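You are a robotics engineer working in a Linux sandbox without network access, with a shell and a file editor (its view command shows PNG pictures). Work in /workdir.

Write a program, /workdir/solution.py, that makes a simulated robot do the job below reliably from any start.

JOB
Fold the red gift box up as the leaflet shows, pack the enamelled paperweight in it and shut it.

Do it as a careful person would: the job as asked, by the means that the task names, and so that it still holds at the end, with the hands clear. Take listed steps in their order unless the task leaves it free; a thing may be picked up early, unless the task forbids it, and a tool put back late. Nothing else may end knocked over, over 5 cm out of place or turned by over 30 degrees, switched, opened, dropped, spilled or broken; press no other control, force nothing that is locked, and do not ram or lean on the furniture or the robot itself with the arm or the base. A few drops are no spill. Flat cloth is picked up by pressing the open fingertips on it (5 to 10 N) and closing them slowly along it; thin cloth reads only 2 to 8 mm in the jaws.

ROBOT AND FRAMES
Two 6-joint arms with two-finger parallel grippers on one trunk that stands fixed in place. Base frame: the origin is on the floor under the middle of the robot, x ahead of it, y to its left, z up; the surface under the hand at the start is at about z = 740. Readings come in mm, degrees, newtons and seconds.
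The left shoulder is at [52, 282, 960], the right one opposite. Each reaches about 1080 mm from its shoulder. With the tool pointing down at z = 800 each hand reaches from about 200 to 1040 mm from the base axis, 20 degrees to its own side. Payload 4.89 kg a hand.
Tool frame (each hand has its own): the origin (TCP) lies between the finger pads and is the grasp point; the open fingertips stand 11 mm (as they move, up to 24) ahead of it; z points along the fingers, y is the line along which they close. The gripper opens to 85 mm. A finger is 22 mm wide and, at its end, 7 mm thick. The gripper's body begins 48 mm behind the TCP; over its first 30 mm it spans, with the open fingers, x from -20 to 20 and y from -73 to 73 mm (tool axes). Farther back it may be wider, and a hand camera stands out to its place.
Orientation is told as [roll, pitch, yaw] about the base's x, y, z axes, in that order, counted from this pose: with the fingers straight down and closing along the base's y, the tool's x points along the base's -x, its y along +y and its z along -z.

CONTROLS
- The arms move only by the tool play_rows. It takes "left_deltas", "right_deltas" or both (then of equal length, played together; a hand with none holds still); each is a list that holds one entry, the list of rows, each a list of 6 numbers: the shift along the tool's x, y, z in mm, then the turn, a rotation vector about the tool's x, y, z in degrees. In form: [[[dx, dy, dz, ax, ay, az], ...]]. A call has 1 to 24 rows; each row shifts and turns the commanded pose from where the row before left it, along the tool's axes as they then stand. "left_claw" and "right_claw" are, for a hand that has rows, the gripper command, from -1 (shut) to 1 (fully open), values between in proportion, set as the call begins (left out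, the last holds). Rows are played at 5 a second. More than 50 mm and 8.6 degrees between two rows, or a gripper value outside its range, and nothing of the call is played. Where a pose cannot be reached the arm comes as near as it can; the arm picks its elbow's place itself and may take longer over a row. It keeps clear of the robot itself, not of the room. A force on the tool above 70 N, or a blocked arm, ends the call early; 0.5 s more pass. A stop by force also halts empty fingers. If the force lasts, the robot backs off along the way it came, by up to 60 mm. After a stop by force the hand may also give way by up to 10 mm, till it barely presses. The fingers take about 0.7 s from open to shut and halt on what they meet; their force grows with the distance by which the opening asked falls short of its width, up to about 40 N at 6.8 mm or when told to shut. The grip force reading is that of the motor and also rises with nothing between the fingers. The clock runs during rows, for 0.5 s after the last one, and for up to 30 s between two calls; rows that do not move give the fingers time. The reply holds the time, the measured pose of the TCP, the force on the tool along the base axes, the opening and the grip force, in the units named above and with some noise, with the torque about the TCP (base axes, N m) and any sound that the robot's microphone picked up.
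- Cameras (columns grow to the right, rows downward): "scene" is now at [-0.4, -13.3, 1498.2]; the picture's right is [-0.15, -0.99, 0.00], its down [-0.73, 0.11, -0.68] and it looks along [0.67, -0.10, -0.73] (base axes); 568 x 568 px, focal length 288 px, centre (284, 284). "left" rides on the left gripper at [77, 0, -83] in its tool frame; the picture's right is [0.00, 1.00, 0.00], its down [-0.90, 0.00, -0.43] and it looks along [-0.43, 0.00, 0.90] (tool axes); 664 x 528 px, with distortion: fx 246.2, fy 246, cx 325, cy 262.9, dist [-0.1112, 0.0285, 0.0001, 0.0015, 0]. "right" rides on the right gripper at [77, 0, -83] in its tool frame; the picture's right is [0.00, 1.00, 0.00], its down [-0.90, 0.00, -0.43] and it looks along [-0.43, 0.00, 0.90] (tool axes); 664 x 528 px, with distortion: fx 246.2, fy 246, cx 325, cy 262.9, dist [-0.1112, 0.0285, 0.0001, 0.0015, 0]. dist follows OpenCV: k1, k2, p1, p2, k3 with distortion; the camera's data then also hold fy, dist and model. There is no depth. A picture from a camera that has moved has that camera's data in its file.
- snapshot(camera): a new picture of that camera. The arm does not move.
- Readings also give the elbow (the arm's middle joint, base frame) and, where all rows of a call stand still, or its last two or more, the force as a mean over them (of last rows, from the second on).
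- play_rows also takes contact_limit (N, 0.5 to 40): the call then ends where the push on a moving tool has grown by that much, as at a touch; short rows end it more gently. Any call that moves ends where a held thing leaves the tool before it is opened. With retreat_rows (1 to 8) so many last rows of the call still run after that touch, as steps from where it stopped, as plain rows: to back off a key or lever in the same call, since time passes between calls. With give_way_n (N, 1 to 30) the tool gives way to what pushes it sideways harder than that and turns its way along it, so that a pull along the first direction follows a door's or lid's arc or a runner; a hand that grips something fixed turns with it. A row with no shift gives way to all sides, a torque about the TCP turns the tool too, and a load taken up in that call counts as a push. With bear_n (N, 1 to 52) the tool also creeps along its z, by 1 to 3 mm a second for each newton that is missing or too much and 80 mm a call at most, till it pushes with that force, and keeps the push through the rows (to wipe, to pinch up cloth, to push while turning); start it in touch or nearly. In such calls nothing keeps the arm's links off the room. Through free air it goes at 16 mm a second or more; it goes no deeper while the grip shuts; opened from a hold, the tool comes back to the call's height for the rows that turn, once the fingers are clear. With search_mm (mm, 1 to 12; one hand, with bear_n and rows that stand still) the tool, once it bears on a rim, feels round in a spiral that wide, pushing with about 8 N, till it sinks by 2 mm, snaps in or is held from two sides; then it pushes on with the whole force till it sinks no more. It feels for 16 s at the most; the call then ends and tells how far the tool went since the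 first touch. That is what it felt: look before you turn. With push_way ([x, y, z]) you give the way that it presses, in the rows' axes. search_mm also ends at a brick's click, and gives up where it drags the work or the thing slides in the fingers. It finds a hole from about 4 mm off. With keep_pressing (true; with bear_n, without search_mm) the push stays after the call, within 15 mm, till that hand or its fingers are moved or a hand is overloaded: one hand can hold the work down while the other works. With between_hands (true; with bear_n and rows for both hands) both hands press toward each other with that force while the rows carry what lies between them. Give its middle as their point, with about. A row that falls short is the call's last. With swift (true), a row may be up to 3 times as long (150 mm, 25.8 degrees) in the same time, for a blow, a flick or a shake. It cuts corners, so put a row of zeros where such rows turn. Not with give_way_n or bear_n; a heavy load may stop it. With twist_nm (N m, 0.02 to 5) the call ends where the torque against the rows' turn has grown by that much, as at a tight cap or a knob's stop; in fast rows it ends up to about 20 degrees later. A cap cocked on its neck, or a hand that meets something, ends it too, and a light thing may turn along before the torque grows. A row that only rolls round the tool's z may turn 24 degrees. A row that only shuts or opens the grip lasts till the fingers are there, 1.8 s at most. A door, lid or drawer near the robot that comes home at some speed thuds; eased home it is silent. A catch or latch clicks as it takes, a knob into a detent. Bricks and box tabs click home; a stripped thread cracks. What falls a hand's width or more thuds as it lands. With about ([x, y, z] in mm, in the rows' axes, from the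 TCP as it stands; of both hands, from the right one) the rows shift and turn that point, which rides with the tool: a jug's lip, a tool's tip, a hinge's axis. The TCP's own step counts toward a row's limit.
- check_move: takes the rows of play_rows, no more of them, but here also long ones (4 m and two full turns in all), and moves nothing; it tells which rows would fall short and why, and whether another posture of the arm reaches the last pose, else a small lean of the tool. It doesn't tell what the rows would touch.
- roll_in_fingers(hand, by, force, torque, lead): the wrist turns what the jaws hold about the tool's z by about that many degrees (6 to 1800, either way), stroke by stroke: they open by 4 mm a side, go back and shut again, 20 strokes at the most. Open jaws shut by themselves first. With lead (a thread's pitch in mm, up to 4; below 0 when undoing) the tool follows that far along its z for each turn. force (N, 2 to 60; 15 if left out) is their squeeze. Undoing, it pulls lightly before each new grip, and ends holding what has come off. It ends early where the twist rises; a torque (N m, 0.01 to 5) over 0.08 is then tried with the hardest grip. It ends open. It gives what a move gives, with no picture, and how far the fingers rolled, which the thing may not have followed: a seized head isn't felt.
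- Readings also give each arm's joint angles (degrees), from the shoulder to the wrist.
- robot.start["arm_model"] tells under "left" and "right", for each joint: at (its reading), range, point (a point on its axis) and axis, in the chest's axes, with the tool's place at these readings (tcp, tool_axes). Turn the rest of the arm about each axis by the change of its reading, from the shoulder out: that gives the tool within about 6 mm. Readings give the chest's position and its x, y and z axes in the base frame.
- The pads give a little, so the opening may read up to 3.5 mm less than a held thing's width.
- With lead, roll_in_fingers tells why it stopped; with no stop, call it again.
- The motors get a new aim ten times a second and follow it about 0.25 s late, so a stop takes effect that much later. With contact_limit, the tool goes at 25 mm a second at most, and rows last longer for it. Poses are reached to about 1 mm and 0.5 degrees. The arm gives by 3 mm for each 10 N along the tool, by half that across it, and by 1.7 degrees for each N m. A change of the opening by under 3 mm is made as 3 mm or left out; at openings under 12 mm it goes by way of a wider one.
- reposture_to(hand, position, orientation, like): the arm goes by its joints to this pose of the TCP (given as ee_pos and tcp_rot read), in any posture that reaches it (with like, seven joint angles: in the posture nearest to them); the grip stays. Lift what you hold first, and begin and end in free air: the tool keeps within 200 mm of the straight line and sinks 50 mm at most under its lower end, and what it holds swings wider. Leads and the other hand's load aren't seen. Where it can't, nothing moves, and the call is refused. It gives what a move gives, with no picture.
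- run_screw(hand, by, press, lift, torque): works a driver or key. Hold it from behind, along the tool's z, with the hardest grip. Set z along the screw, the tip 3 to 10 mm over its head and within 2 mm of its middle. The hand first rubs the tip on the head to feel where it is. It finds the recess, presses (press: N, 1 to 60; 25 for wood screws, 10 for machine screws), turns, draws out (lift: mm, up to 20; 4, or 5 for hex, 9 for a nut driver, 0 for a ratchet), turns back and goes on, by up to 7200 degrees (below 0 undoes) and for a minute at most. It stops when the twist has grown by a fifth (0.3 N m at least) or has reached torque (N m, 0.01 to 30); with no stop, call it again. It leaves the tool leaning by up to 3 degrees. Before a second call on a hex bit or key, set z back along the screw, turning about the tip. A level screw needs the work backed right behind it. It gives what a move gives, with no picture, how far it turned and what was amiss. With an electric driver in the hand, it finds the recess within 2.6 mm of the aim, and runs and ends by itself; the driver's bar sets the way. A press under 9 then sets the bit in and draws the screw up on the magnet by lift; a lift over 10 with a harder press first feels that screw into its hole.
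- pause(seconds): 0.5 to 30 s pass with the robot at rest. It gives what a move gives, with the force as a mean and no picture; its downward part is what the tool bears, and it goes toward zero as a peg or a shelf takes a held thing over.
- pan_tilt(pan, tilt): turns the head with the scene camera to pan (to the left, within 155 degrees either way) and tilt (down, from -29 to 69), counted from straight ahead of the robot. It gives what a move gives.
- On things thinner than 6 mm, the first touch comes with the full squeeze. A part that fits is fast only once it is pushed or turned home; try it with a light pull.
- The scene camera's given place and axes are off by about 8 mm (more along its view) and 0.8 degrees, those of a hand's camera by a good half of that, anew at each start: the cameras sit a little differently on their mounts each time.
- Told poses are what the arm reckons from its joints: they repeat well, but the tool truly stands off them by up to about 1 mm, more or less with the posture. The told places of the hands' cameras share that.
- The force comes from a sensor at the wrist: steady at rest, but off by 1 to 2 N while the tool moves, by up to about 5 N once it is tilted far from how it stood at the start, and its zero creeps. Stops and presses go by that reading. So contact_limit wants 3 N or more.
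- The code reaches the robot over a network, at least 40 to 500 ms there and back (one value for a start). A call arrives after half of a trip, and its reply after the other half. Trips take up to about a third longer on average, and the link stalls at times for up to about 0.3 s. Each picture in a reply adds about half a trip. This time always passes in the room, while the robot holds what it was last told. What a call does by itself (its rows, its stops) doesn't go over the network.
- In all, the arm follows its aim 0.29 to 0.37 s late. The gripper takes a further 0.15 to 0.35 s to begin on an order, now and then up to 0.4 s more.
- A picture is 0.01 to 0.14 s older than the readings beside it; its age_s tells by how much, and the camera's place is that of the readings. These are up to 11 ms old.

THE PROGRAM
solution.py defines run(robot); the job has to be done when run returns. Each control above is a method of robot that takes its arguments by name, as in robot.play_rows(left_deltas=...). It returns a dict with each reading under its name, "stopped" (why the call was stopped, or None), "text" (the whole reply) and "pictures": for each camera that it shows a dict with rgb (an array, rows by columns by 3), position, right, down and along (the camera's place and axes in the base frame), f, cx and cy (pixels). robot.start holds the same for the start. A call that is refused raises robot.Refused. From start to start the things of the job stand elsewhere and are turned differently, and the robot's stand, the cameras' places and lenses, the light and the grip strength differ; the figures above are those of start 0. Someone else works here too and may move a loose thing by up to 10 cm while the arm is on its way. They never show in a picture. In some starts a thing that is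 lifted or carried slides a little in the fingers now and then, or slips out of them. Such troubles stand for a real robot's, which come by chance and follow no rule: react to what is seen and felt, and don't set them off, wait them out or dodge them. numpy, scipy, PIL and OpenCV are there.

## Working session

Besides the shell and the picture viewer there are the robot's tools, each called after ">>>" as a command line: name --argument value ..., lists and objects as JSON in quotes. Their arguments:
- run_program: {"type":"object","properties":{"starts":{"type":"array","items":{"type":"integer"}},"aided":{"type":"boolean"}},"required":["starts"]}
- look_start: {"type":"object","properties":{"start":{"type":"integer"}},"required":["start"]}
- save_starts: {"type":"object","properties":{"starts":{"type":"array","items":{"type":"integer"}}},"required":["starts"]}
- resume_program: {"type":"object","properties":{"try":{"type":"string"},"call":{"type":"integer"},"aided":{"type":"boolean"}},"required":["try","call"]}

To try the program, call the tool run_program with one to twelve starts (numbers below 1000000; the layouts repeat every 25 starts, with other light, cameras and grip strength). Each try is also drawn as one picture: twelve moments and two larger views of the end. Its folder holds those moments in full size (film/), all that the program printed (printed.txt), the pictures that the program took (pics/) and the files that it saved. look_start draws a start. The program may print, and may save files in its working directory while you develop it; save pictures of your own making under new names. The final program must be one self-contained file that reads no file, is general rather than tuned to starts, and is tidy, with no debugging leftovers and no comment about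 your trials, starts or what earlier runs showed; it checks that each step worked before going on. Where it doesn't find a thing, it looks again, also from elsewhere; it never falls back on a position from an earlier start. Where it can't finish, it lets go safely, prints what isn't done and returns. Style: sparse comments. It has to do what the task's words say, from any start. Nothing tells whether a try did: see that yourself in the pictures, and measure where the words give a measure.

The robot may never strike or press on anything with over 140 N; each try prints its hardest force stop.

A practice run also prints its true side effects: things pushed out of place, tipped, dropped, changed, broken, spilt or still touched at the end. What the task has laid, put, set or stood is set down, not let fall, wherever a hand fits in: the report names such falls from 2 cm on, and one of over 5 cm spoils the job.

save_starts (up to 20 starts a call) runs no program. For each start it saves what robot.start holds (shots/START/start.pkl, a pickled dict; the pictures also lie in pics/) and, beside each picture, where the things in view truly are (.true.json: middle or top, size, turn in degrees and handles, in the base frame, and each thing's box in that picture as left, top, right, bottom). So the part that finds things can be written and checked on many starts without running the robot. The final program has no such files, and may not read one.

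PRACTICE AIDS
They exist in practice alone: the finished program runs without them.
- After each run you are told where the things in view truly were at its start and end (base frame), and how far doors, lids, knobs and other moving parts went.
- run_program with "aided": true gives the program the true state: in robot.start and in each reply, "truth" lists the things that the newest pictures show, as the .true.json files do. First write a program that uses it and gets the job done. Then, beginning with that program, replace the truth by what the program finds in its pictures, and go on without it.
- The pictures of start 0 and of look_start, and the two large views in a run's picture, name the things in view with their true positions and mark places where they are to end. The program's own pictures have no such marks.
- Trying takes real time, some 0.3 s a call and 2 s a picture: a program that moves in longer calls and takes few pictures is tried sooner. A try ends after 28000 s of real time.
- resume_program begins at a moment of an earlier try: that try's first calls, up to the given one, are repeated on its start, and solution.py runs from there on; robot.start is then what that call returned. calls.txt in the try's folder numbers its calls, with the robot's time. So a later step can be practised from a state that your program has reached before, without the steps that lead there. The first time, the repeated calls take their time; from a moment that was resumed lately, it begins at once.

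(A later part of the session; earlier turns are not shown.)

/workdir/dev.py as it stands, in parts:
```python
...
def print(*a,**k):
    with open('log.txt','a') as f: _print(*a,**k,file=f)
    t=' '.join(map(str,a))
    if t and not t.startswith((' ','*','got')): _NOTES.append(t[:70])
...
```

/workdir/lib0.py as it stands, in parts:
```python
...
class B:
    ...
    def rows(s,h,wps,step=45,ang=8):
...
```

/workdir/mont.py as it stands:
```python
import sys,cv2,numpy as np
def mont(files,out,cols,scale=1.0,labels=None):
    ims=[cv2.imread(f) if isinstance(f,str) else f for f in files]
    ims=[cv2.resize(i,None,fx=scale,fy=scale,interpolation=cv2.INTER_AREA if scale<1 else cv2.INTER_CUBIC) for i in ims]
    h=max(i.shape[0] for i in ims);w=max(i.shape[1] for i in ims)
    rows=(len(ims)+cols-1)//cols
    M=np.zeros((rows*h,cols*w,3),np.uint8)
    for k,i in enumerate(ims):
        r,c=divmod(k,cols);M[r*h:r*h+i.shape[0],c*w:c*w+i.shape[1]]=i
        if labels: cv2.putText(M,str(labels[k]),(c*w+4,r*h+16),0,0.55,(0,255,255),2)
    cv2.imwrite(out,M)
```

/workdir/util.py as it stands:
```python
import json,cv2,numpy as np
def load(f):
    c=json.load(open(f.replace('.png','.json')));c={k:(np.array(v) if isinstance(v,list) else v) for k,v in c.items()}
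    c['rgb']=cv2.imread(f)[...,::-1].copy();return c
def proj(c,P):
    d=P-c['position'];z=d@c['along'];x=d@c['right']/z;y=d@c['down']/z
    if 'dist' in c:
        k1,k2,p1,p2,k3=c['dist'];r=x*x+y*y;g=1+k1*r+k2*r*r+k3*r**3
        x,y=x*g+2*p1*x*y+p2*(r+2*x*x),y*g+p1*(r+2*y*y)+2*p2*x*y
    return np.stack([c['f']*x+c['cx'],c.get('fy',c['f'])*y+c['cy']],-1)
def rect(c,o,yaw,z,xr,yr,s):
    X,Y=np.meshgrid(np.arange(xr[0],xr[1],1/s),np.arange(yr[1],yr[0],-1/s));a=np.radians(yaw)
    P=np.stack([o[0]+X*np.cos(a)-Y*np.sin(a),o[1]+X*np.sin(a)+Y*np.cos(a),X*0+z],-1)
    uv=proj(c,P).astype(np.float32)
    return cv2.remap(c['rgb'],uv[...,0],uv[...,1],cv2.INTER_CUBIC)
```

>>> run_program --starts '[11,12,16,18,19,20]' --aided true

```text
start 11: the program ran to its end; ended at 823 s after 415 calls; force stops 0; side effects: none; picture: runs/070_start11/film.png
truly, at the start (base frame, mm): red gift box middle [495.0, 101.0, 741.0], turned -11.0 degrees; enamelled paperweight middle [499.0, -238.0, 751.0], turned 11.0 degrees; red gift box inside top [496.0, 102.0, 743.0], turned -11.0 degrees; red gift box right back ear middle [621.0, 156.0, 741.0], turned to 0.0 degrees (shut 90.0, open 0.0); red gift box back wall middle [510.0, 178.0, 741.0], turned to -0.0 degrees (shut 90.0, open 0.0); red gift box right lid wing middle [625.0, 233.0, 741.0], turned to 0.0 degrees (shut 90.0, open 0.0); red gift box right side middle [607.0, 80.0, 741.0], turned to 0.0 degrees (shut 90.0, open 0.0); red gift box lid middle [523.0, 249.0, 741.0], turned to -0.0 degrees (shut 90.0, open 0.0); red gift box lid flap middle [536.0, 317.0, 741.0], turned to 0.0 degrees (shut 90.0, open 0.0); red gift box right front ear middle [592.0, 1.0, 741.0], turned to -0.0 degrees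 (shut 90.0, open 0.0); red gift box front wall middle [481.0, 24.0, 741.0], turned to -0.0 degrees (shut 90.0, open 0.0); red gift box left back ear middle [399.0, 198.0, 741.0], turned to 0.0 degrees (shut 90.0, open 0.0); red gift box left lid wing middle [423.0, 271.0, 741.0], turned to 0.0 degrees (shut 90.0, open 0.0); red gift box wall top middle [476.0, -1.0, 741.0], turned to -0.0 degrees (shut 90.0, open 0.0); red gift box left side middle [384.0, 122.0, 741.0], turned to 0.0 degrees (shut 90.0, open 0.0); red gift box inner wall middle [472.0, -25.0, 741.0], turned to -0.0 degrees (shut 90.0, open 0.0)
truly, at the end (base frame, mm): red gift box middle [498.0, 98.0, 741.0], turned -13.0 degrees; enamelled paperweight middle [500.0, 98.0, 754.0], turned -13.0 degrees; red gift box inside top [499.0, 99.0, 743.0], turned -13.0 degrees; red gift box left back ear middle [445.0, 165.0, 763.0], turned to 89.4 degrees (shut 90.0, open 0.0); red gift box back wall middle [512.0, 154.0, 763.0], turned to 87.0 degrees (shut 90.0, open 0.0); red gift box left lid wing middle [416.0, 122.0, 769.0], turned to 95.2 degrees (shut 90.0, open 0.0); red gift box lid middle [500.0, 105.0, 785.0], turned to 92.5 degrees (shut 90.0, open 0.0); red gift box left side middle [409.0, 119.0, 763.0], turned to 89.0 degrees (shut 90.0, open 0.0); red gift box right back ear middle [576.0, 134.0, 763.0], turned to 89.3 degrees (shut 90.0, open 0.0); red gift box left front ear middle [423.0, 60.0, 763.0], turned to 89.5 degrees (shut 90.0, open 0.0); red gift box wall top middle [486.0, 45.0, 785.0], turned to 83.6 degrees (shut 90.0, open 0.0); red gift box lid flap middle [488.0, 54.0, 768.0], turned to 86.9 degrees (shut 90.0, open 0.0); red gift box right lid wing middle [584.0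, 82.0, 769.0], turned to 91.2 degrees (shut 90.0, open 0.0); red gift box inner wall middle [487.0, 49.0, 764.0], turned to 95.4 degrees (shut 90.0, open 0.0); red gift box front wall middle [485.0, 42.0, 763.0], turned to 89.3 degrees (shut 90.0, open 0.0); red gift box right side middle [587.0, 77.0, 763.0], turned to 89.8 degrees (shut 90.0, open 0.0)
truly, parts that move: red gift box right back ear turns from 90 (shut) to 0 (open) degrees: 0 at the start, -26.1 to 158.2 on the way, 89.3 at the end; red gift box back wall turns from 90 (shut) to 0 (open) degrees: -0 at the start, -0.1 to 90.9 on the way, 87 at the end; red gift box right lid wing turns from 90 (shut) to 0 (open) degrees: 0 at the start, -0.2 to 159.6 on the way, 91.2 at the end; red gift box right side turns from 90 (shut) to 0 (open) degrees: 0 at the start, 0 to 145.4 on the way, 89.8 at the end; red gift box lid turns from 90 (shut) to 0 (open) degrees: -0 at the start, -2.3 to 92.5 on the way, 92.5 at the end; red gift box lid flap turns from 90 (shut) to 0 (open) degrees: 0 at the start, -3 to 107.7 on the way, 86.9 at the end; red gift box right front ear turns from 90 (shut) to 0 (open) degrees: -0 at the start, -26.2 to 156.8 on the way, 89.5 at the end; red gift box front wall turns from 90 (shut) to 0 (open) degrees: -0 at the start, -0.1 to 90.6 on the way, 89.3 at the end

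fw=89 wt=84 iw=95 bw=87 l=92 fl=87 s+=90 fe+=90 be+=89 w+=91 s-=89 fe-=90 be-=89 w-=95

start 12: the program ran to its end; ended at 420 s after 233 calls; force stops 0; side effects: none; picture: runs/070_start12/film.png
truly, at the start (base frame, mm): red gift box middle [392.0, 5.0, 741.0], turned 17.0 degrees; enamelled paperweight middle [424.0, -205.0, 751.0], turned -6.0 degrees; red gift box inside top [392.0, 6.0, 743.0], turned 17.0 degrees; box leaflet middle [702.0, 27.0, 873.0], turned -109.0 degrees; red gift box right back ear middle [477.0, 113.0, 741.0], turned to 0.0 degrees (shut 90.0, open 0.0); red gift box right lid wing middle [444.0, 182.0, 741.0], turned to 0.0 degrees (shut 90.0, open 0.0); red gift box right side middle [500.0, 39.0, 741.0], turned to 0.0 degrees (shut 90.0, open 0.0); red gift box inner wall middle [430.0, -117.0, 741.0], turned to -0.0 degrees (shut 90.0, open 0.0); red gift box right front ear middle [524.0, -38.0, 741.0], turned to -0.0 degrees (shut 90.0, open 0.0); red gift box back wall middle [369.0, 80.0, 741.0], turned to -0.0 degrees (shut 90.0, open 0.0); red gift box wall top middle [423.0, -94.0, 741.0], turned to -0.0 degrees (shut 90.0, open 0.0); red gift box lid middle [347.0, 149.0, 741.0], turned to -0.0 degrees (shut 90.0, open 0.0); red gift box lid flap middle [327.0, 215.0, 741.0], turned to 0.0 degrees (shut 90.0, open 0.0); red gift box front wall middle [416.0, -70.0, 741.0], turned to -0.0 degrees (shut 90.0, open 0.0)
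truly, at the end (base frame, mm): red gift box middle [394.0, 5.0, 741.0], turned 17.0 degrees; enamelled paperweight middle [424.0, -205.0, 751.0], turned -6.0 degrees; red gift box inside top [393.0, 7.0, 743.0], turned 17.0 degrees; red gift box lid flap middle [329.0, 215.0, 742.0], turned to 0.1 degrees (shut 90.0, open 0.0); red gift box right lid wing middle [446.0, 182.0, 742.0], turned to 0.4 degrees (shut 90.0, open 0.0); red gift box lid middle [349.0, 150.0, 742.0], turned to -0.0 degrees (shut 90.0, open 0.0); red gift box inner wall middle [432.0, -117.0, 742.0], turned to -0.7 degrees (shut 90.0, open 0.0); red gift box right back ear middle [443.0, 75.0, 764.0], turned to 92.0 degrees (shut 90.0, open 0.0); red gift box wall top middle [424.0, -93.0, 742.0], turned to -0.8 degrees (shut 90.0, open 0.0); red gift box left front ear middle [343.0, -65.0, 768.0], turned to 92.1 degrees (shut 90.0, open 0.0); red gift box back wall middle [371.0, 80.0, 742.0], turned to 0.1 degrees (shut 90.0, open 0.0); red gift box front wall middle [417.0, -70.0, 742.0], turned to 1.0 degrees (shut 90.0, open 0.0); red gift box left lid wing middle [251.0, 122.0, 742.0], turned to 0.4 degrees (shut 90.0, open 0.0); red gift box right side middle [482.0, 33.0, 763.0], turned to 87.4 degrees (shut 90.0, open 0.0)
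truly, parts that move: red gift box right back ear turns from 90 (shut) to 0 (open) degrees: 0 at the start, -27.9 to 158 on the way, 92 at the end; red gift box right lid wing turns from 90 (shut) to 0 (open) degrees: 0 at the start, 0 to 0.5 on the way, 0.4 at the end; red gift box right side turns from 90 (shut) to 0 (open) degrees: 0 at the start, 0 to 146.3 on the way, 87.4 at the end; red gift box inner wall turns from 90 (shut) to 0 (open) degrees: -0 at the start, -0.7 to 0.5 on the way, -0.7 at the end; red gift box right front ear turns from 90 (shut) to 0 (open) degrees: -0 at the start, -27.9 to 159 on the way, 92.5 at the end; red gift box back wall turns from 90 (shut) to 0 (open) degrees: -0 at the start, -0.1 to 0.3 on the way, 0.1 at the end; red gift box wall top turns from 90 (shut) to 0 (open) degrees: -0 at the start, -0.8 to 0.3 on the way, -0.8 at the end; red gift box lid turns from 90 (shut) to 0 (open) degrees: -0 at the start, -0.1 to 0.2 on the way, -0 at the end
front wall: the edge slipped off the fingertip | front wall: the box is not seen where it should be | front wall: the box is not seen where it should be | front wall: the box is not seen where it should be | front wall: the box is not seen where it should be | Not done: front wall, back wall, wing+, wing-, flap, pack, shut
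fw=1 wt=-1 iw=-1 s+=87 fe+=92 be+=92 s-=78 fe-=92 be-=91

start 16: the program ran to its end; ended at 848 s after 447 calls; force stops 0; side effects: none; picture: runs/070_start16/film.png
truly, at the start (base frame, mm): red gift box middle [815.0, 126.0, 741.0], turned 56.0 degrees; enamelled paperweight middle [882.0, -200.0, 751.0], turned 125.0 degrees; red gift box inside top [813.0, 127.0, 743.0], turned 56.0 degrees; red gift box lid flap middle [632.0, 248.0, 741.0], turned to 0.0 degrees (shut 90.0, open 0.0); red gift box lid middle [689.0, 210.0, 741.0], turned to -0.0 degrees (shut 90.0, open 0.0); red gift box right lid wing middle [743.0, 297.0, 741.0], turned to 0.0 degrees (shut 90.0, open 0.0); red gift box left lid wing middle [630.0, 126.0, 741.0], turned to 0.0 degrees (shut 90.0, open 0.0); red gift box back wall middle [750.0, 170.0, 741.0], turned to -0.0 degrees (shut 90.0, open 0.0); red gift box left side middle [752.0, 32.0, 741.0], turned to 0.0 degrees (shut 90.0, open 0.0); red gift box right back ear middle [812.0, 263.0, 741.0], turned to 0.0 degrees (shut 90.0, open 0.0); red gift box left front ear middle [819.0, -12.0, 741.0], turned to -0.0 degrees (shut 90.0, open 0.0); red gift box left back ear middle [688.0, 75.0, 741.0], turned to 0.0 degrees (shut 90.0, open 0.0); red gift box right side middle [877.0, 221.0, 741.0], turned to 0.0 degrees (shut 90.0, open 0.0)
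truly, at the end (base frame, mm): red gift box middle [730.0, 47.0, 741.0], turned -12.0 degrees; enamelled paperweight middle [728.0, 49.0, 754.0], turned 168.0 degrees; red gift box inside top [730.0, 49.0, 743.0], turned -12.0 degrees
truly, parts that move: red gift box lid flap turns from 90 (shut) to 0 (open) degrees: 0 at the start, -7.2 to 102.9 on the way, 87.5 at the end; red gift box lid turns from 90 (shut) to 0 (open) degrees: -0 at the start, -0.9 to 91.7 on the way, 91.7 at the end; red gift box right lid wing turns from 90 (shut) to 0 (open) degrees: 0 at the start, -0.5 to 166.9 on the way, 95.9 at the end; red gift box left lid wing turns from 90 (shut) to 0 (open) degrees: 0 at the start, -0.4 to 166.2 on the way, 95.6 at the end; red gift box back wall turns from 90 (shut) to 0 (open) degrees: -0 at the start, -0.3 to 91.5 on the way, 86.9 at the end; red gift box left side turns from 90 (shut) to 0 (open) degrees: 0 at the start, 0 to 148.9 on the way, 90.1 at the end; red gift box right back ear turns from 90 (shut) to 0 (open) degrees: 0 at the start, -27.9 to 157.8 on the way, 89.4 at the end; red gift box left front ear turns from 90 (shut) to 0 (open) degrees: -0 at the start, -38.3 to 157.2 on the way, 89.5 at the end

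fw=89 wt=82 iw=97 bw=87 l=92 fl=88 s+=89 fe+=90 be+=89 w+=96 s-=90 fe-=90 be-=89 w-=96

start 18: the program ran to its end; ended at 853 s after 448 calls; force stops 0; side effects: none; picture: runs/070_start18/film.png
truly, at the start (base frame, mm): red gift box middle [446.0, 128.0, 741.0], turned -37.0 degrees; enamelled paperweight middle [544.0, -141.0, 751.0], turned -38.0 degrees; red gift box inside top [447.0, 130.0, 743.0], turned -37.0 degrees; red gift box lid flap middle [578.0, 304.0, 741.0], turned to 0.0 degrees (shut 90.0, open 0.0); red gift box left lid wing middle [456.0, 313.0, 741.0], turned to 0.0 degrees (shut 90.0, open 0.0); red gift box lid middle [537.0, 249.0, 741.0], turned to -0.0 degrees (shut 90.0, open 0.0); red gift box left back ear middle [402.0, 258.0, 741.0], turned to 0.0 degrees (shut 90.0, open 0.0); red gift box back wall middle [493.0, 191.0, 741.0], turned to -0.0 degrees (shut 90.0, open 0.0); red gift box right lid wing middle [620.0, 190.0, 741.0], turned to 0.0 degrees (shut 90.0, open 0.0); red gift box left side middle [356.0, 196.0, 741.0], turned to 0.0 degrees (shut 90.0, open 0.0); red gift box right back ear middle [583.0, 122.0, 741.0], turned to 0.0 degrees (shut 90.0, open 0.0); red gift box right front ear middle [488.0, -4.0, 741.0], turned to -0.0 degrees (shut 90.0, open 0.0); red gift box right side middle [537.0, 60.0, 741.0], turned to 0.0 degrees (shut 90.0, open 0.0); red gift box inner wall middle [369.0, 26.0, 741.0], turned to -0.0 degrees (shut 90.0, open 0.0); red gift box wall top middle [384.0, 46.0, 741.0], turned to -0.0 degrees (shut 90.0, open 0.0); red gift box front wall middle [399.0, 66.0, 741.0], turned to -0.0 degrees (shut 90.0, open 0.0)
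truly, at the end (base frame, mm): red gift box middle [529.0, 137.0, 741.0], turned -3.0 degrees; enamelled paperweight middle [530.0, 136.0, 754.0], turned -1.0 degrees; red gift box inside top [529.0, 139.0, 743.0], turned -3.0 degrees; red gift box left back ear middle [464.0, 193.0, 763.0], turned to 89.3 degrees (shut 90.0, open 0.0); red gift box back wall middle [532.0, 195.0, 763.0], turned to 86.9 degrees (shut 90.0, open 0.0); red gift box left lid wing middle [444.0, 145.0, 770.0], turned to 96.2 degrees (shut 90.0, open 0.0); red gift box lid middle [529.0, 144.0, 785.0], turned to 91.8 degrees (shut 90.0, open 0.0); red gift box left side middle [437.0, 141.0, 763.0], turned to 89.7 degrees (shut 90.0, open 0.0); red gift box right back ear middle [599.0, 187.0, 763.0], turned to 89.3 degrees (shut 90.0, open 0.0); red gift box wall top middle [527.0, 83.0, 785.0], turned to 82.9 degrees (shut 90.0, open 0.0); red gift box left front ear middle [462.0, 87.0, 763.0], turned to 89.5 degrees (shut 90.0, open 0.0); red gift box lid flap middle [527.0, 92.0, 769.0], turned to 87.5 degrees (shut 90.0, open 0.0); red gift box right lid wing middle [616.0, 137.0, 770.0], turned to 89.9 degrees (shut 90.0, open 0.0); red gift box inner wall middle [527.0, 87.0, 764.0], turned to 96.0 degrees (shut 90.0, open 0.0); red gift box right side middle [621.0, 133.0, 763.0], turned to 88.9 degrees (shut 90.0, open 0.0); red gift box front wall middle [526.0, 80.0, 763.0], turned to 89.3 degrees (shut 90.0, open 0.0)
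truly, parts that move: red gift box lid flap turns from 90 (shut) to 0 (open) degrees: 0 at the start, -3.9 to 107.5 on the way, 87.5 at the end; red gift box left lid wing turns from 90 (shut) to 0 (open) degrees: 0 at the start, -0.1 to 166.3 on the way, 96.2 at the end; red gift box lid turns from 90 (shut) to 0 (open) degrees: -0 at the start, -0.4 to 91.8 on the way, 91.8 at the end; red gift box left back ear turns from 90 (shut) to 0 (open) degrees: 0 at the start, -31.3 to 157.4 on the way, 89.3 at the end; red gift box back wall turns from 90 (shut) to 0 (open) degrees: -0 at the start, -0.4 to 91.6 on the way, 86.9 at the end; red gift box right lid wing turns from 90 (shut) to 0 (open) degrees: 0 at the start, -0.7 to 159 on the way, 89.9 at the end; red gift box left side turns from 90 (shut) to 0 (open) degrees: 0 at the start, 0 to 147.3 on the way, 89.7 at the end; red gift box right back ear turns from 90 (shut) to 0 (open) degrees: 0 at the start, -27.9 to 156.2 on the way, 89.3 at the end

fw=89 wt=83 iw=96 bw=87 l=92 fl=88 s+=89 fe+=90 be+=89 w+=90 s-=90 fe-=90 be-=89 w-=96

start 19: the program ran to its end; ended at 874 s after 435 calls; force stops 0; side effects: none; picture: runs/070_start19/film.png
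truly, at the start (base frame, mm): red gift box middle [794.0, -18.0, 741.0], turned -52.0 degrees; enamelled paperweight middle [849.0, -283.0, 751.0], turned -122.0 degrees; red gift box inside top [795.0, -17.0, 743.0], turned -52.0 degrees; red gift box right front ear middle [799.0, -156.0, 741.0], turned to -0.0 degrees (shut 90.0, open 0.0); red gift box inner wall middle [693.0, -96.0, 741.0], turned to -0.0 degrees (shut 90.0, open 0.0); red gift box wall top middle [712.0, -81.0, 741.0], turned to -0.0 degrees (shut 90.0, open 0.0); red gift box front wall middle [732.0, -66.0, 741.0], turned to -0.0 degrees (shut 90.0, open 0.0); red gift box right side middle [863.0, -108.0, 741.0], turned to 0.0 degrees (shut 90.0, open 0.0); red gift box left side middle [725.0, 72.0, 741.0], turned to 0.0 degrees (shut 90.0, open 0.0); red gift box left back ear middle [787.0, 119.0, 741.0], turned to 0.0 degrees (shut 90.0, open 0.0); red gift box left front ear middle [661.0, 23.0, 741.0], turned to -0.0 degrees (shut 90.0, open 0.0); red gift box left lid wing middle [853.0, 157.0, 741.0], turned to 0.0 degrees (shut 90.0, open 0.0); red gift box right back ear middle [924.0, -60.0, 741.0], turned to 0.0 degrees (shut 90.0, open 0.0)
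truly, at the end (base frame, mm): red gift box middle [700.0, 59.0, 741.0], turned -7.0 degrees; enamelled paperweight middle [700.0, 60.0, 754.0], turned 174.0 degrees; red gift box inside top [701.0, 60.0, 743.0], turned -7.0 degrees; red gift box left back ear middle [641.0, 120.0, 763.0], turned to 89.3 degrees (shut 90.0, open 0.0); red gift box left lid wing middle [614.0, 74.0, 769.0], turned to 89.2 degrees (shut 90.0, open 0.0)
truly, parts that move: red gift box right front ear turns from 90 (shut) to 0 (open) degrees: -0 at the start, -26.2 to 155.3 on the way, 89.5 at the end; red gift box inner wall turns from 90 (shut) to 0 (open) degrees: -0 at the start, -0.8 to 109 on the way, 97.1 at the end; red gift box wall top turns from 90 (shut) to 0 (open) degrees: -0 at the start, -0.6 to 98.3 on the way, 81.9 at the end; red gift box front wall turns from 90 (shut) to 0 (open) degrees: -0 at the start, -0.1 to 90.6 on the way, 89.4 at the end; red gift box right side turns from 90 (shut) to 0 (open) degrees: 0 at the start, 0 to 145.4 on the way, 89 at the end; red gift box left side turns from 90 (shut) to 0 (open) degrees: 0 at the start, 0 to 147.3 on the way, 89.9 at the end; red gift box left back ear turns from 90 (shut) to 0 (open) degrees: 0 at the start, -31.4 to 157.3 on the way, 89.3 at the end; red gift box left front ear turns from 90 (shut) to 0 (open) degrees: -0 at the start, -31.4 to 156.5 on the way, 89.5 at the end

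fw=89 wt=82 iw=97 bw=87 l=92 fl=87 s+=89 fe+=90 be+=89 w+=94 s-=90 fe-=90 be-=89 w-=89

start 20: the program ran to its end; ended at 810 s after 465 calls; force stops 0; side effects: none; picture: runs/070_start20/film.png
truly, at the start (base frame, mm): red gift box middle [745.0, 104.0, 741.0], turned -21.0 degrees; enamelled paperweight middle [791.0, -202.0, 751.0], turned 82.0 degrees; red gift box inside top [746.0, 106.0, 743.0], turned -21.0 degrees; red gift box left back ear middle [668.0, 218.0, 741.0], turned to 0.0 degrees (shut 90.0, open 0.0); red gift box left side middle [640.0, 145.0, 741.0], turned to 0.0 degrees (shut 90.0, open 0.0); red gift box left lid wing middle [705.0, 285.0, 741.0], turned to 0.0 degrees (shut 90.0, open 0.0); red gift box left front ear middle [611.0, 70.0, 741.0], turned to -0.0 degrees (shut 90.0, open 0.0); red gift box back wall middle [774.0, 177.0, 741.0], turned to -0.0 degrees (shut 90.0, open 0.0); red gift box lid middle [800.0, 245.0, 741.0], turned to -0.0 degrees (shut 90.0, open 0.0); red gift box front wall middle [717.0, 31.0, 741.0], turned to -0.0 degrees (shut 90.0, open 0.0); red gift box lid flap middle [825.0, 309.0, 741.0], turned to 0.0 degrees (shut 90.0, open 0.0); red gift box wall top middle [708.0, 8.0, 741.0], turned to -0.0 degrees (shut 90.0, open 0.0); red gift box inner wall middle [699.0, -15.0, 741.0], turned to -0.0 degrees (shut 90.0, open 0.0); red gift box right back ear middle [879.0, 136.0, 741.0], turned to 0.0 degrees (shut 90.0, open 0.0); red gift box right lid wing middle [897.0, 211.0, 741.0], turned to 0.0 degrees (shut 90.0, open 0.0); red gift box right side middle [851.0, 63.0, 741.0], turned to 0.0 degrees (shut 90.0, open 0.0)
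truly, at the end (base frame, mm): red gift box middle [674.0, 71.0, 741.0], turned 2.0 degrees; enamelled paperweight middle [672.0, 69.0, 754.0], turned 4.0 degrees; red gift box inside top [674.0, 73.0, 743.0], turned 2.0 degrees; red gift box left back ear middle [606.0, 123.0, 763.0], turned to 89.3 degrees (shut 90.0, open 0.0); red gift box left lid wing middle [587.0, 73.0, 770.0], turned to 91.6 degrees (shut 90.0, open 0.0); red gift box left side middle [583.0, 69.0, 763.0], turned to 90.1 degrees (shut 90.0, open 0.0); red gift box back wall middle [672.0, 129.0, 763.0], turned to 86.9 degrees (shut 90.0, open 0.0)
truly, parts that move: red gift box left back ear turns from 90 (shut) to 0 (open) degrees: 0 at the start, -27 to 156.5 on the way, 89.3 at the end; red gift box left side turns from 90 (shut) to 0 (open) degrees: 0 at the start, -0.1 to 145.7 on the way, 90.1 at the end; red gift box left lid wing turns from 90 (shut) to 0 (open) degrees: 0 at the start, 0 to 158.4 on the way, 91.6 at the end; red gift box left front ear turns from 90 (shut) to 0 (open) degrees: -0 at the start, -27.1 to 157.1 on the way, 89.5 at the end; red gift box back wall turns from 90 (shut) to 0 (open) degrees: -0 at the start, -0.2 to 90.6 on the way, 86.9 at the end; red gift box lid turns from 90 (shut) to 0 (open) degrees: -0 at the start, -5 to 91.5 on the way, 91.5 at the end; red gift box front wall turns from 90 (shut) to 0 (open) degrees: -0 at the start, -0.1 to 90.8 on the way, 89.4 at the end; red gift box lid flap turns from 90 (shut) to 0 (open) degrees: 0 at the start, -10.4 to 115.3 on the way, 87.7 at the end
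front wall: the edge slipped off the fingertip
fw=89 wt=82 iw=97 bw=87 l=92 fl=88 s+=90 fe+=90 be+=89 w+=92 s-=90 fe-=90 be-=89 w-=92
```

```bash
cd /workdir && d=runs/070_start12; grep -v "^      @" $d/log.txt | sed 's/| true.*//' | cut -c1-260; grep -B32 "the edge slipped" $d/log.txt | grep "@" | cut -c1-110; echo; grep -B25 "the edge slipped" runs/070_start20/log.txt | grep "@" | cut -c1-110; ls $d/pics | tail -12
```

```text
   calib {'scene': [-1.7, -9.1, 0.6, -0.5, 0.2, -1.5], 'left': [-0.6, -0.4, -4.9, -0.1, -0.1, -0.1], 'right': [-0.0, 6.5, 11.6, 0.2, 0.3, -0.1]} err[ 0.7 -0.5]0.4 edge 200
* find [0.0-46] box[393.   5.]17 est  
* side- [46.0-103] box[394.   5.]17 est s-=88 
     r33:161/0.95 d1 err[1.  0.6]0.2 ; l41:151/0.97 d1 err[ 0.5 -0.2]0.3 ; l57:112/0.99 d1 err[0.5 0.1]0.1
* side+ [103.4-171] box[394.   5.]17 est s+=87 
     r64:173/0.99 d0 err[0.4 0.2]0.2 ; l72:137/0.98 d1 err[ 0.5 -0.6]0.4 ; l92:106/0.99 d1 err[ 1.  -0.3]0.4
* front ear+ [170.6-213] box[394.   5.]17 est s+=75 fe+=93 
     l100:147/0.95 d1 err[0.4 0.3]0.3 ; r108:83/0.99 d0 err[ 0.6 -0. ]0.4 ; r116:156/0.99 d1 err[0.4 0.3]0.2
* front ear- [213.3-238] box[394.   5.]17 est s-=78 fe-=93 
     r119:79/0.96 d1 err[-0.3  0.7]0.2 ; r127:136/0.99 d1 err[0.4 0.2]0.2
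* back ear+ [238.0-294] box[394.   5.]18 est s+=87 be+=102 
     r134:174/0.94 d1 err[ 0.6 -0.5]0.2 ; l142:100/0.93 d1 err[ 0.7 -0.6]0.5 ; l150:178/1.00 d1 err[ 0.6 -0.5]0.3 ; l158:106/1.00 d1 err[ 1.  -0.2]0.4
* back ear- [294.1-318] box[394.   5.]17 est s-=88 be-=93 
     l161:109/0.97 d1 err[ 0.4 -0.2]0.2 ; l169:171/0.98 d1 err[ 0.6 -0.5]0.2
* front wall [318.4-360] box[394.   5.]17 est  
     l176:122/0.82 d1 err[ 0.5 -0.9]0.4 ; r183:84/0.88 d1 err[-0.1  0.1]0.2
front wall: the edge slipped off the fingertip
   survey [395.   5.] 17 err[ 1.1 -0.6]0.1
* front wall [374.8-379] box[395.   5.]17 est  
     l207:65/0.71 d0 err[ 1.1 -0.6]0.1
front wall: the box is not seen where it should be
   survey [395.   5.] 17 err[ 0.8 -0.1]0.1
* front wall [386.8-391] box[395.   5.]17 est  
     l215:71/0.72 d0 err[ 0.8 -0.1]0.1
front wall: the box is not seen where it should be
   survey [395.   5.] 17 err[ 1.  -0.4]0.1
* front wall [398.8-403] box[395.   5.]17 est  
     l223:69/0.71 d0 err[ 1.  -0.4]0.1
front wall: the box is not seen where it should be
   survey [395.   5.] 17 err[ 1.  -0.5]0.1
* front wall [410.6-415] box[395.   5.]17 est  
     l231:65/0.70 d0 err[ 1.  -0.5]0.1
front wall: the box is not seen where it should be
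Not done: front wall, back wall, wing+, wing-, flap, pack, shut
      @160 l [-142.4   64.8  129.2] F[-1.  -0.1 -0.3] w0 
      @162 l [-142.1   65.9   60.2] F[-1.2  0.3  0.7] w0 
      @163 l [-142.5   65.4    7.6] F[-1.4 -0.4  0.5] w0 
      @164 l [-66.8  28.9   6.6] F[-0.   0.9 -0.1] w0 be-=157
      @166 l [-37.8  41.1   7.1] F[-1.2  0.4  0.2] w0 be-=114
      @168 l [-37.4  41.4 129.5] F[-0.8  0.  -0.3] w0 be-=91
      @171 r [  -2.  -124.4  116.9] F[0.1 0.5 0.1] w0 
      @172 r [  -1.9 -124.4  130.4] F[0.7 0.5 0.5] w0 
      @174 r [ -39.7 -248.1  150. ] F[ 0.1 -0.3  0.1] w0 
      @175 l [ -0.4  28.3 130.7] F[-1.  -0.3 -0.1] w0 
      @177 l [-0.4 28.1 59.7] F[-0.8 -0.4  0.5] w0 
      @178 l [-0.3 28.3 15. ] F[-0.4 -0.1  1. ] w0 
      @179 l [ 0.4 27.3  9.6] F[-1.   0.2 -0.1] w0 
      @180 l [ 0.4 26.9  7.3] F[-3.7  1.4 34.6] w0 
      @181 l [ 0.4 27.   7.3] F[-3.9  1.3 38.3] w0 
      @182 r [  -0.8 -164.6  130.1] F[-0.4 -0.2 -0.2] w0 
      @184 r [   0.1 -164.1   60.2] F[ 0.3 -0.5  0.1] w0 
      @185 r [  -0.1 -164.3    4.6] F[-0.3 -0.2  0.8] w0 
      @186 r [   0.5 -164.4   -0.6] F[-1.3  0.1  2.9] w0 
      @187 r [   0.5 -160.2    1.8] F[-0.  -0.1  0. ] w0 
      @188 r [   1.  -158.6    1. ] F[-0.8 -2.4  0. ] w0 
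      @189 r [   0.9 -158.5    1. ] F[ 0.2 -7.9  1.9] w0 
      @190 r [   0.9 -158.4    1. ] F[ -0.7 -11.1   2.7] w0 
      @191 r [   0.7 -158.4    0.9] F[ -1.6 -14.3   2.9] w0 
      @192 r [   0.5 -139.3   36.6] F[-0.1 -0.5 -0.2] w0 
      @193 r [  -0.2 -165.2   48. ] F[ 0.1 -0.7  0.4] w0 

      @195 l [-120.3   -0.1  129.8] F[-0.1  0.6 -0.2] w0 
      @198 r [  -0.7 -129.   111.1] F[-1.3  0.3 -0.2] w0 
      @199 r [  -0.2 -128.1  130.8] F[-1.6  0.4 -0.5] w0 
      @201 r [-245.9 -240.5  149.1] F[-0.1  0.5 -0.6] w0 
      @203 l [  0.1  28.3 130.4] F[ 0.5  1.  -0.5] w0 
      @205 l [ 0.5 27.8 60.1] F[1.2 0.5 0.1] w0 
      @206 l [ 0.7 27.  15.3] F[0.4 0.5 0.5] w0 
      @207 l [-0.6 28.5  9.2] F[ 0.8  0.7 -0.4] w0 
      @208 l [-0.1 28.6  6.9] F[-9.   1.1 33.6] w0 
      @209 l [-0.  28.6  6.9] F[-5.5 -0.7 39.8] w0 
      @211 r [   0.4 -165.   129.5] F[-0.1  0.   0.1] w0 
      @213 r [  -0.7 -164.8   60.2] F[-0.2  1.1 -0.6] w0 
      @214 r [  -0.5 -164.9    4.8] F[-0.9  0.4 -0.1] w0 
      @215 r [   0.7 -164.2   -0.8] F[0.  1.5 0.4] w0 
      @216 r [   0.1 -160.5    1.4] F[ 0.   0.1 -0.2] w0 
      @217 r [   0.2 -157.9    0.9] F[-0.3 -0.6 -0.3] w0 
      @218 r [   0.2 -157.8    0.9] F[ 0.5 -4.5 -0.5] w0 
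      @219 r [   0.4 -157.7    1.1] F[ -0.7 -10.    0.5] w0 
      @220 r [   0.7 -157.4    1.1] F[ -1.3 -12.4   1.1] w0 
      @221 r [   0.6 -138.    37.1] F[-0.1 -0.1 -0.4] w0 
      @222 r [   0.4 -164.7   47.5] F[-0.5  0.4 -0.1] w0 
254_scene.json
254_scene.png
257_left.json
257_left.png
259_left.json
259_left.png
262_scene.json
262_scene.png
265_left.json
265_left.png
267_left.json
267_left.png
```

```bash
cd /workdir && cat tmp/ov.py | head -50; ls runs/070_start12/look_2*; grep -n "snapshot" runs/070_start12/calls.txt | sed -n '26,40p'
```

```text
import sys,glob,pickle,json
sys.path.insert(0,'/workdir')
src=''.join(open(f).read() for f in sorted(glob.glob('/workdir/src/[a-f]_*.py')))
exec(src)
from util import load
from mont import mont
def get(run,n):
    d=glob.glob(f'/workdir/runs/{run}*')[0]
    k=pickle.load(open(f'{d}/look_{int(n):03d}.pkl','rb'))
    for f in sorted(glob.glob(d+'/pics/*.png')):
        if k['camera'] in f:
            j=json.load(open(f.replace('.png','.json')))
            if np.linalg.norm(np.array(j['position'])-k['position'])<0.05: best=f
    c=load(best)
    return View(k['camera'],c,k['mounts'][k['camera']]),Box(*k['box'],k['angles'],k['loose']),k,best
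def draw(view,box,sc=1.5):
    im=cv2.resize(np.uint8(view.rgb[...,::-1]),None,fx=sc,fy=sc)
    points,normals,_=silhouette(view,box)
    px=view.project(box.world(points))
    hits=np.abs(find_edges(view,px,normals,2.5))<2.5
    misses=(sample(view.clear,px-3*normals,0)>0.5)|(sample(view.redness,px+4*normals)>RED)
    for p,h,m in zip(px,hits,misses):
        cv2.circle(im,tuple(np.int32((p+.5)*sc)),2,(0,255,0) if h else (255,0,255) if m else (255,255,0),-1)
    return im
if __name__=='__main__':
    ims=[]
    for n in sys.argv[2].split(','):
        v,b,k,f=get(sys.argv[1],n); print(f,agreement(v,b),{a:round(x) for a,x in k['angles'].items()},k['loose'])
        ims.append(draw(v,b,1.5 if ',' not in sys.argv[2] else 1.1))
    mont(ims,'/workdir/tmp/a.png',min(2,len(ims)),1.0)
    for sp in ((5,3,2),(12,6,3,2)):
        nb=fit_box([v],b,spans=sp); print(b.local(nb.origin).round(1),round(nb.yaw-b.yaw,1),agreement(v,nb))
runs/070_start12/look_207.pkl
runs/070_start12/look_215.pkl
runs/070_start12/look_223.pkl
runs/070_start12/look_231.pkl
161:161 297.4 s snapshot
169:169 318.6 s snapshot
176:176 331.7 s snapshot
183:183 342.5 s snapshot
202:202 371.8 s snapshot
205:205 375.1 s snapshot
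207:207 379.4 s snapshot
210:210 383.8 s snapshot
213:213 387.0 s snapshot
215:215 391.4 s snapshot
218:218 395.7 s snapshot
221:221 398.9 s snapshot
223:223 403.3 s snapshot
226:226 407.6 s snapshot
229:229 410.8 s snapshot
```

```bash
cd /workdir && cat > tmp/lifts.py <<'EOF'
import glob,re,sys
for d in sorted(glob.glob('runs/0[5-9]*/log.txt')+glob.glob('runs/1*/log.txt')):
    if int(d[5:8])<int(sys.argv[1]): continue
    L=open(d).read().splitlines(); rows=[]
    for l in L:
        m=re.match(r'\s+@(\d+) (\w) \[(.*?)\] F\[(.*?)\] w(\d+) ?(.*)',l)
        if m: rows.append((m[2],*map(float,m[3].split()),*map(float,m[4].split()),m[6]))
    for i,r in enumerate(rows):
        if r[3]<0.6 and 3<rows[i-1][3]<6.5 and (r[2]<-160 or abs(r[1])>145):
            j=i+1
            while j<len(rows) and rows[j][3]<6: j+=1
            if j>=len(rows): continue
            e=rows[j-1]; n=rows[j]; k=5 if r[2]<-160 else 4
            print(d[5:-8].ljust(12),'fw' if k==5 else 's ',r[0],f'floor {r[3]:5.1f} dF {r[6]-rows[i-1][6]:4.1f} | z {e[3]:4.1f} over {e[3]-r[3]:4.1f} F {abs(e[k]-rows[i-1][k]):4.1f} Fz {e[6]-rows[i-1][6]:4.1f} n{j-i} |',n[7] or 'SLIP')
EOF
python3 tmp/lifts.py 51 | grep " fw "; python3 tmp/lifts.py 51 | grep " s  " | awk '{print $1,$3,$5,$7,$10,$12,$14,$16,$19}' | column -c 200
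```

```text
053_start10  fw r floor   0.0 dF  3.7 | z  0.7 over  0.7 F 12.1 Fz -0.3 n6 | fw=4 wt=30 iw=15
053_start13  fw r floor   0.1 dF  3.8 | z  0.9 over  0.8 F 13.4 Fz  0.4 n7 | fw=3 wt=32 iw=15
053_start14  fw r floor   0.1 dF  3.5 | z  1.3 over  1.2 F 12.8 Fz  2.2 n6 | fw=3 wt=29 iw=16
053_start15  fw r floor  -0.1 dF  5.1 | z  0.7 over  0.8 F 11.8 Fz -0.2 n9 | fw=2 wt=34 iw=15
053_start17  fw r floor  -0.2 dF  4.0 | z  0.8 over  1.0 F 12.7 Fz  5.5 n6 | wt=33 iw=15
053_start9   fw r floor  -0.2 dF  3.4 | z  0.8 over  1.0 F 13.6 Fz  3.4 n7 | fw=3 wt=30 iw=15
055_start0   fw r floor   0.1 dF  2.8 | z  0.7 over  0.6 F 12.9 Fz  0.1 n7 | fw=2 wt=32 iw=15
055_start17  fw r floor  -0.2 dF  5.3 | z  0.3 over  0.5 F 12.6 Fz  0.8 n8 | fw=2 wt=35 iw=15
055_start3   fw r floor  -0.3 dF  2.3 | z  1.1 over  1.4 F 13.8 Fz  1.5 n7 | SLIP
055_start3   fw r floor  -0.4 dF  6.0 | z  0.1 over  0.5 F 13.1 Fz  0.0 n6 | fw=2 wt=34 iw=15
055_start4   fw r floor  -0.4 dF  2.3 | z  0.5 over  0.9 F 12.9 Fz  1.4 n6 | fw=2 wt=33 iw=15
055_start7   fw r floor   0.1 dF  3.0 | z  1.3 over  1.2 F 13.0 Fz  1.9 n7 | fw=2 wt=33 iw=15
070_start11  fw r floor   0.0 dF  3.1 | z  1.2 over  1.2 F 11.7 Fz  2.8 n5 | wt=32 iw=16
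070_start12  fw r floor  -0.6 dF  2.1 | z  0.9 over  1.5 F 14.1 Fz  2.1 n6 | SLIP
070_start16  fw r floor  -0.3 dF  2.8 | z  0.5 over  0.8 F 12.6 Fz  2.2 n6 | fw=2 wt=32 iw=15
070_start18  fw r floor  -0.2 dF  2.9 | z  0.8 over  1.0 F 11.5 Fz  0.3 n6 | fw=3 wt=34 iw=15
070_start19  fw r floor   0.2 dF  2.7 | z  1.4 over  1.2 F 11.9 Fz  0.6 n6 | fw=2 wt=32 iw=15
070_start20  fw r floor  -0.8 dF  0.5 | z  1.1 over  1.9 F 12.8 Fz  1.2 n6 | SLIP
070_start20  fw r floor  -0.8 dF  2.4 | z  0.9 over  1.7 F 12.5 Fz -0.6 n6 | fw=4 wt=31 iw=15bash: column: command not found
```

```bash
cd /workdir && python3 tmp/lifts.py 53 | grep " s  " | cut -c1-90; python3 tmp/ov.py 070_start12 207
```

```text
053_start10  s  l floor   0.5 dF  4.7 | z  1.7 over  1.2 F 13.5 Fz  5.8 n8 | s-=46
053_start13  s  r floor   0.3 dF  2.9 | z  1.2 over  0.9 F 14.2 Fz  1.7 n5 | s+=46
053_start13  s  l floor  -1.8 dF -0.1 | z  0.5 over  2.3 F 14.9 Fz  0.3 n8 | s-=49
053_start14  s  r floor   0.0 dF  2.7 | z  1.2 over  1.2 F 13.7 Fz  4.2 n7 | s-=49
053_start14  s  l floor   0.2 dF  3.9 | z  1.9 over  1.7 F 14.5 Fz -0.2 n12 | s+=48
053_start15  s  r floor   0.1 dF  2.9 | z  0.8 over  0.7 F 14.9 Fz  0.7 n6 | s+=48
053_start15  s  r floor   0.2 dF  5.3 | z  0.9 over  0.7 F 14.1 Fz  2.4 n7 | s-=49
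053_start17  s  l floor  -0.1 dF  6.1 | z  0.3 over  0.4 F 15.8 Fz  0.3 n6 | s-=47
053_start17  s  l floor  -0.2 dF  6.2 | z  2.2 over  2.4 F 15.4 Fz -0.6 n8 | s+=48
053_start9   s  r floor  -0.4 dF  2.6 | z  0.7 over  1.1 F 15.8 Fz  2.6 n6 | s-=48
053_start9   s  l floor  -0.2 dF  2.8 | z  1.6 over  1.8 F 14.1 Fz -0.1 n15 | s+=51
055_start0   s  l floor   0.0 dF  2.8 | z  0.8 over  0.8 F 15.3 Fz  2.1 n8 | s-=47
055_start0   s  l floor  -0.1 dF  2.7 | z  1.8 over  1.9 F 15.9 Fz  0.2 n15 | s+=48
055_start17  s  l floor  -0.1 dF  5.2 | z  0.6 over  0.7 F 16.6 Fz  0.5 n7 | s-=47
055_start17  s  l floor   0.1 dF  4.4 | z  1.9 over  1.8 F 13.6 Fz -0.3 n12 | s+=47
055_start3   s  l floor  -0.1 dF  2.3 | z  1.0 over  1.1 F 15.9 Fz  2.9 n6 | s-=3
055_start3   s  l floor  -0.4 dF  4.6 | z  0.2 over  0.6 F 15.4 Fz  1.7 n7 | s-=50
055_start3   s  r floor  -0.3 dF  2.2 | z  1.4 over  1.7 F 16.6 Fz -0.1 n15 | s+=48
055_start4   s  r floor  -0.4 dF  2.9 | z  0.7 over  1.1 F 13.9 Fz  1.9 n6 | s+=47
055_start4   s  l floor   0.0 dF  3.7 | z  0.9 over  0.9 F 15.2 Fz  1.9 n6 | s-=47
055_start7   s  r floor   0.2 dF  4.8 | z  0.8 over  0.6 F 14.4 Fz  3.1 n9 | s-=47
055_start7   s  l floor  -0.7 dF  1.3 | z  1.8 over  2.5 F 15.3 Fz  0.1 n15 | s+=48
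055_start8   s  l floor   0.1 dF  2.5 | z  1.1 over  1.0 F 13.6 Fz -0.7 n16 | s+=49
070_start11  s  r floor   0.2 dF  3.9 | z  1.2 over  1.0 F 14.3 Fz  0.5 n6 | s-=47
070_start11  s  l floor   0.1 dF  3.3 | z  1.5 over  1.4 F 14.7 Fz -0.4 n14 | s+=47
070_start12  s  l floor  -0.2 dF  7.5 | z  0.9 over  1.1 F 15.2 Fz -0.3 n6 | s-=46
070_start12  s  l floor  -0.2 dF  1.6 | z  0.9 over  1.1 F 15.1 Fz -0.4 n10 | s+=47
070_start16  s  r floor  -0.4 dF  3.7 | z  0.8 over  1.2 F 16.1 Fz  5.1 n6 | s-=47
070_start18  s  l floor   0.1 dF  5.5 | z  0.7 over  0.6 F 15.3 Fz  2.2 n7 | s-=47
070_start18  s  l floor   0.4 dF  3.0 | z  1.9 over  1.5 F 15.1 Fz  0.1 n13 | s+=47
070_start19  s  l floor   0.3 dF  4.3 | z  1.4 over  1.1 F 15.7 Fz  3.7 n6 | s-=46
070_start19  s  l floor   0.5 dF  4.6 | z  2.6 over  2.1 F 13.7 Fz -0.7 n14 | s+=49
070_start20  s  l floor  -0.5 dF  3.1 | z  0.7 over  1.2 F 15.7 Fz  9.7 n10 | s-=43
070_start20  s  l floor  -0.3 dF  2.1 | z  1.2 over  1.5 F 13.9 Fz -0.1 n9 | s+=48
/workdir/runs/070_start12/pics/243_left.png (np.int64(65), np.float64(0.7065217391304348)) {'side-': 88, 'front ear-': 93, 'back ear-': 93, 'side+': 87, 'front ear+': 93, 'back ear+': 102} {'front wall'}
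[-0.7  0.7  0. ] 0.2 (np.int64(71), np.float64(0.7395833333333334))
[-0.8  1.   0. ] 0.1 (np.int64(70), np.float64(0.7368421052631579))
```

View /workdir/tmp/a.png

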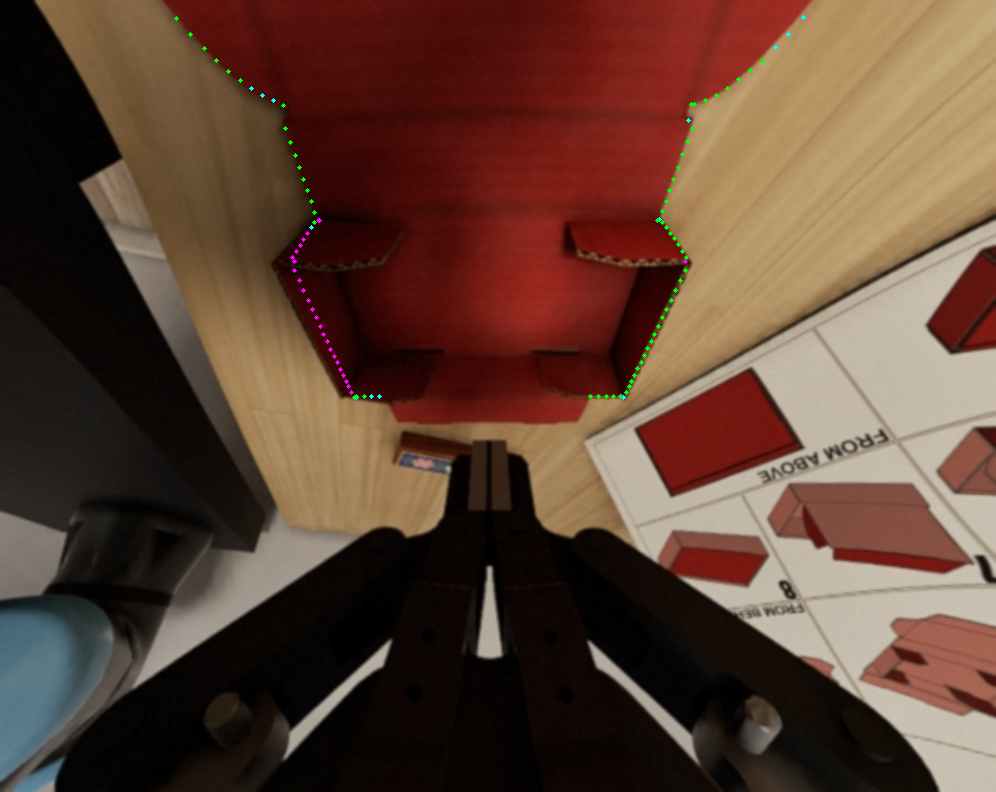

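```bash
cd /workdir && python3 tmp/ov.py 070_start12 169,142; grep -h -o "est s[+-]=[0-9]* [fb]e[+-]=[0-9]* | true.*" runs/05[1-5]*/log.txt runs/070*/log.txt | python3 -c "
import sys,re
E=[];F=[]
for l in sys.stdin:
    m=re.match(r'est (s[+-])=(\d+) (\w+[+-])=(\d+)',l); t=dict(re.findall(r'(\S+)=(-?\d+)',l.split('| true')[1]))
    E.append((int(m[2])-int(t[m[1]]),int(t[m[1]]))); F.append(int(m[4])-int(t[m[3]]))
print(sorted(E)); print(sorted(F))"
```

```text
/workdir/runs/070_start12/pics/202_left.png (np.int64(171), np.float64(0.9827586206896551)) {'side-': 78, 'front ear-': 93, 'back ear-': 90, 'side+': 87, 'front ear+': 93, 'back ear+': 102} {'side-', 'back ear-'}
/workdir/runs/070_start12/pics/171_left.png (np.int64(100), np.float64(0.9345794392523364)) {'side-': 78, 'front ear-': 93, 'back ear-': -19, 'side+': 75, 'front ear+': 93, 'back ear+': -19} {'back ear-', 'back ear+'}
[-0.  0.  0.] 0.0 (np.int64(99), np.float64(0.9339622641509434))
[0. 0. 0.] 0.0 (np.int64(99), np.float64(0.9339622641509434))Traceback (most recent call last):
  File "<string>", line 6, in <module>
    E.append((int(m[2])-int(t[m[1]]),int(t[m[1]]))); F.append(int(m[4])-int(t[m[3]]))
                                                                            ~^^^^^^
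KeyError: 'fe+'
```

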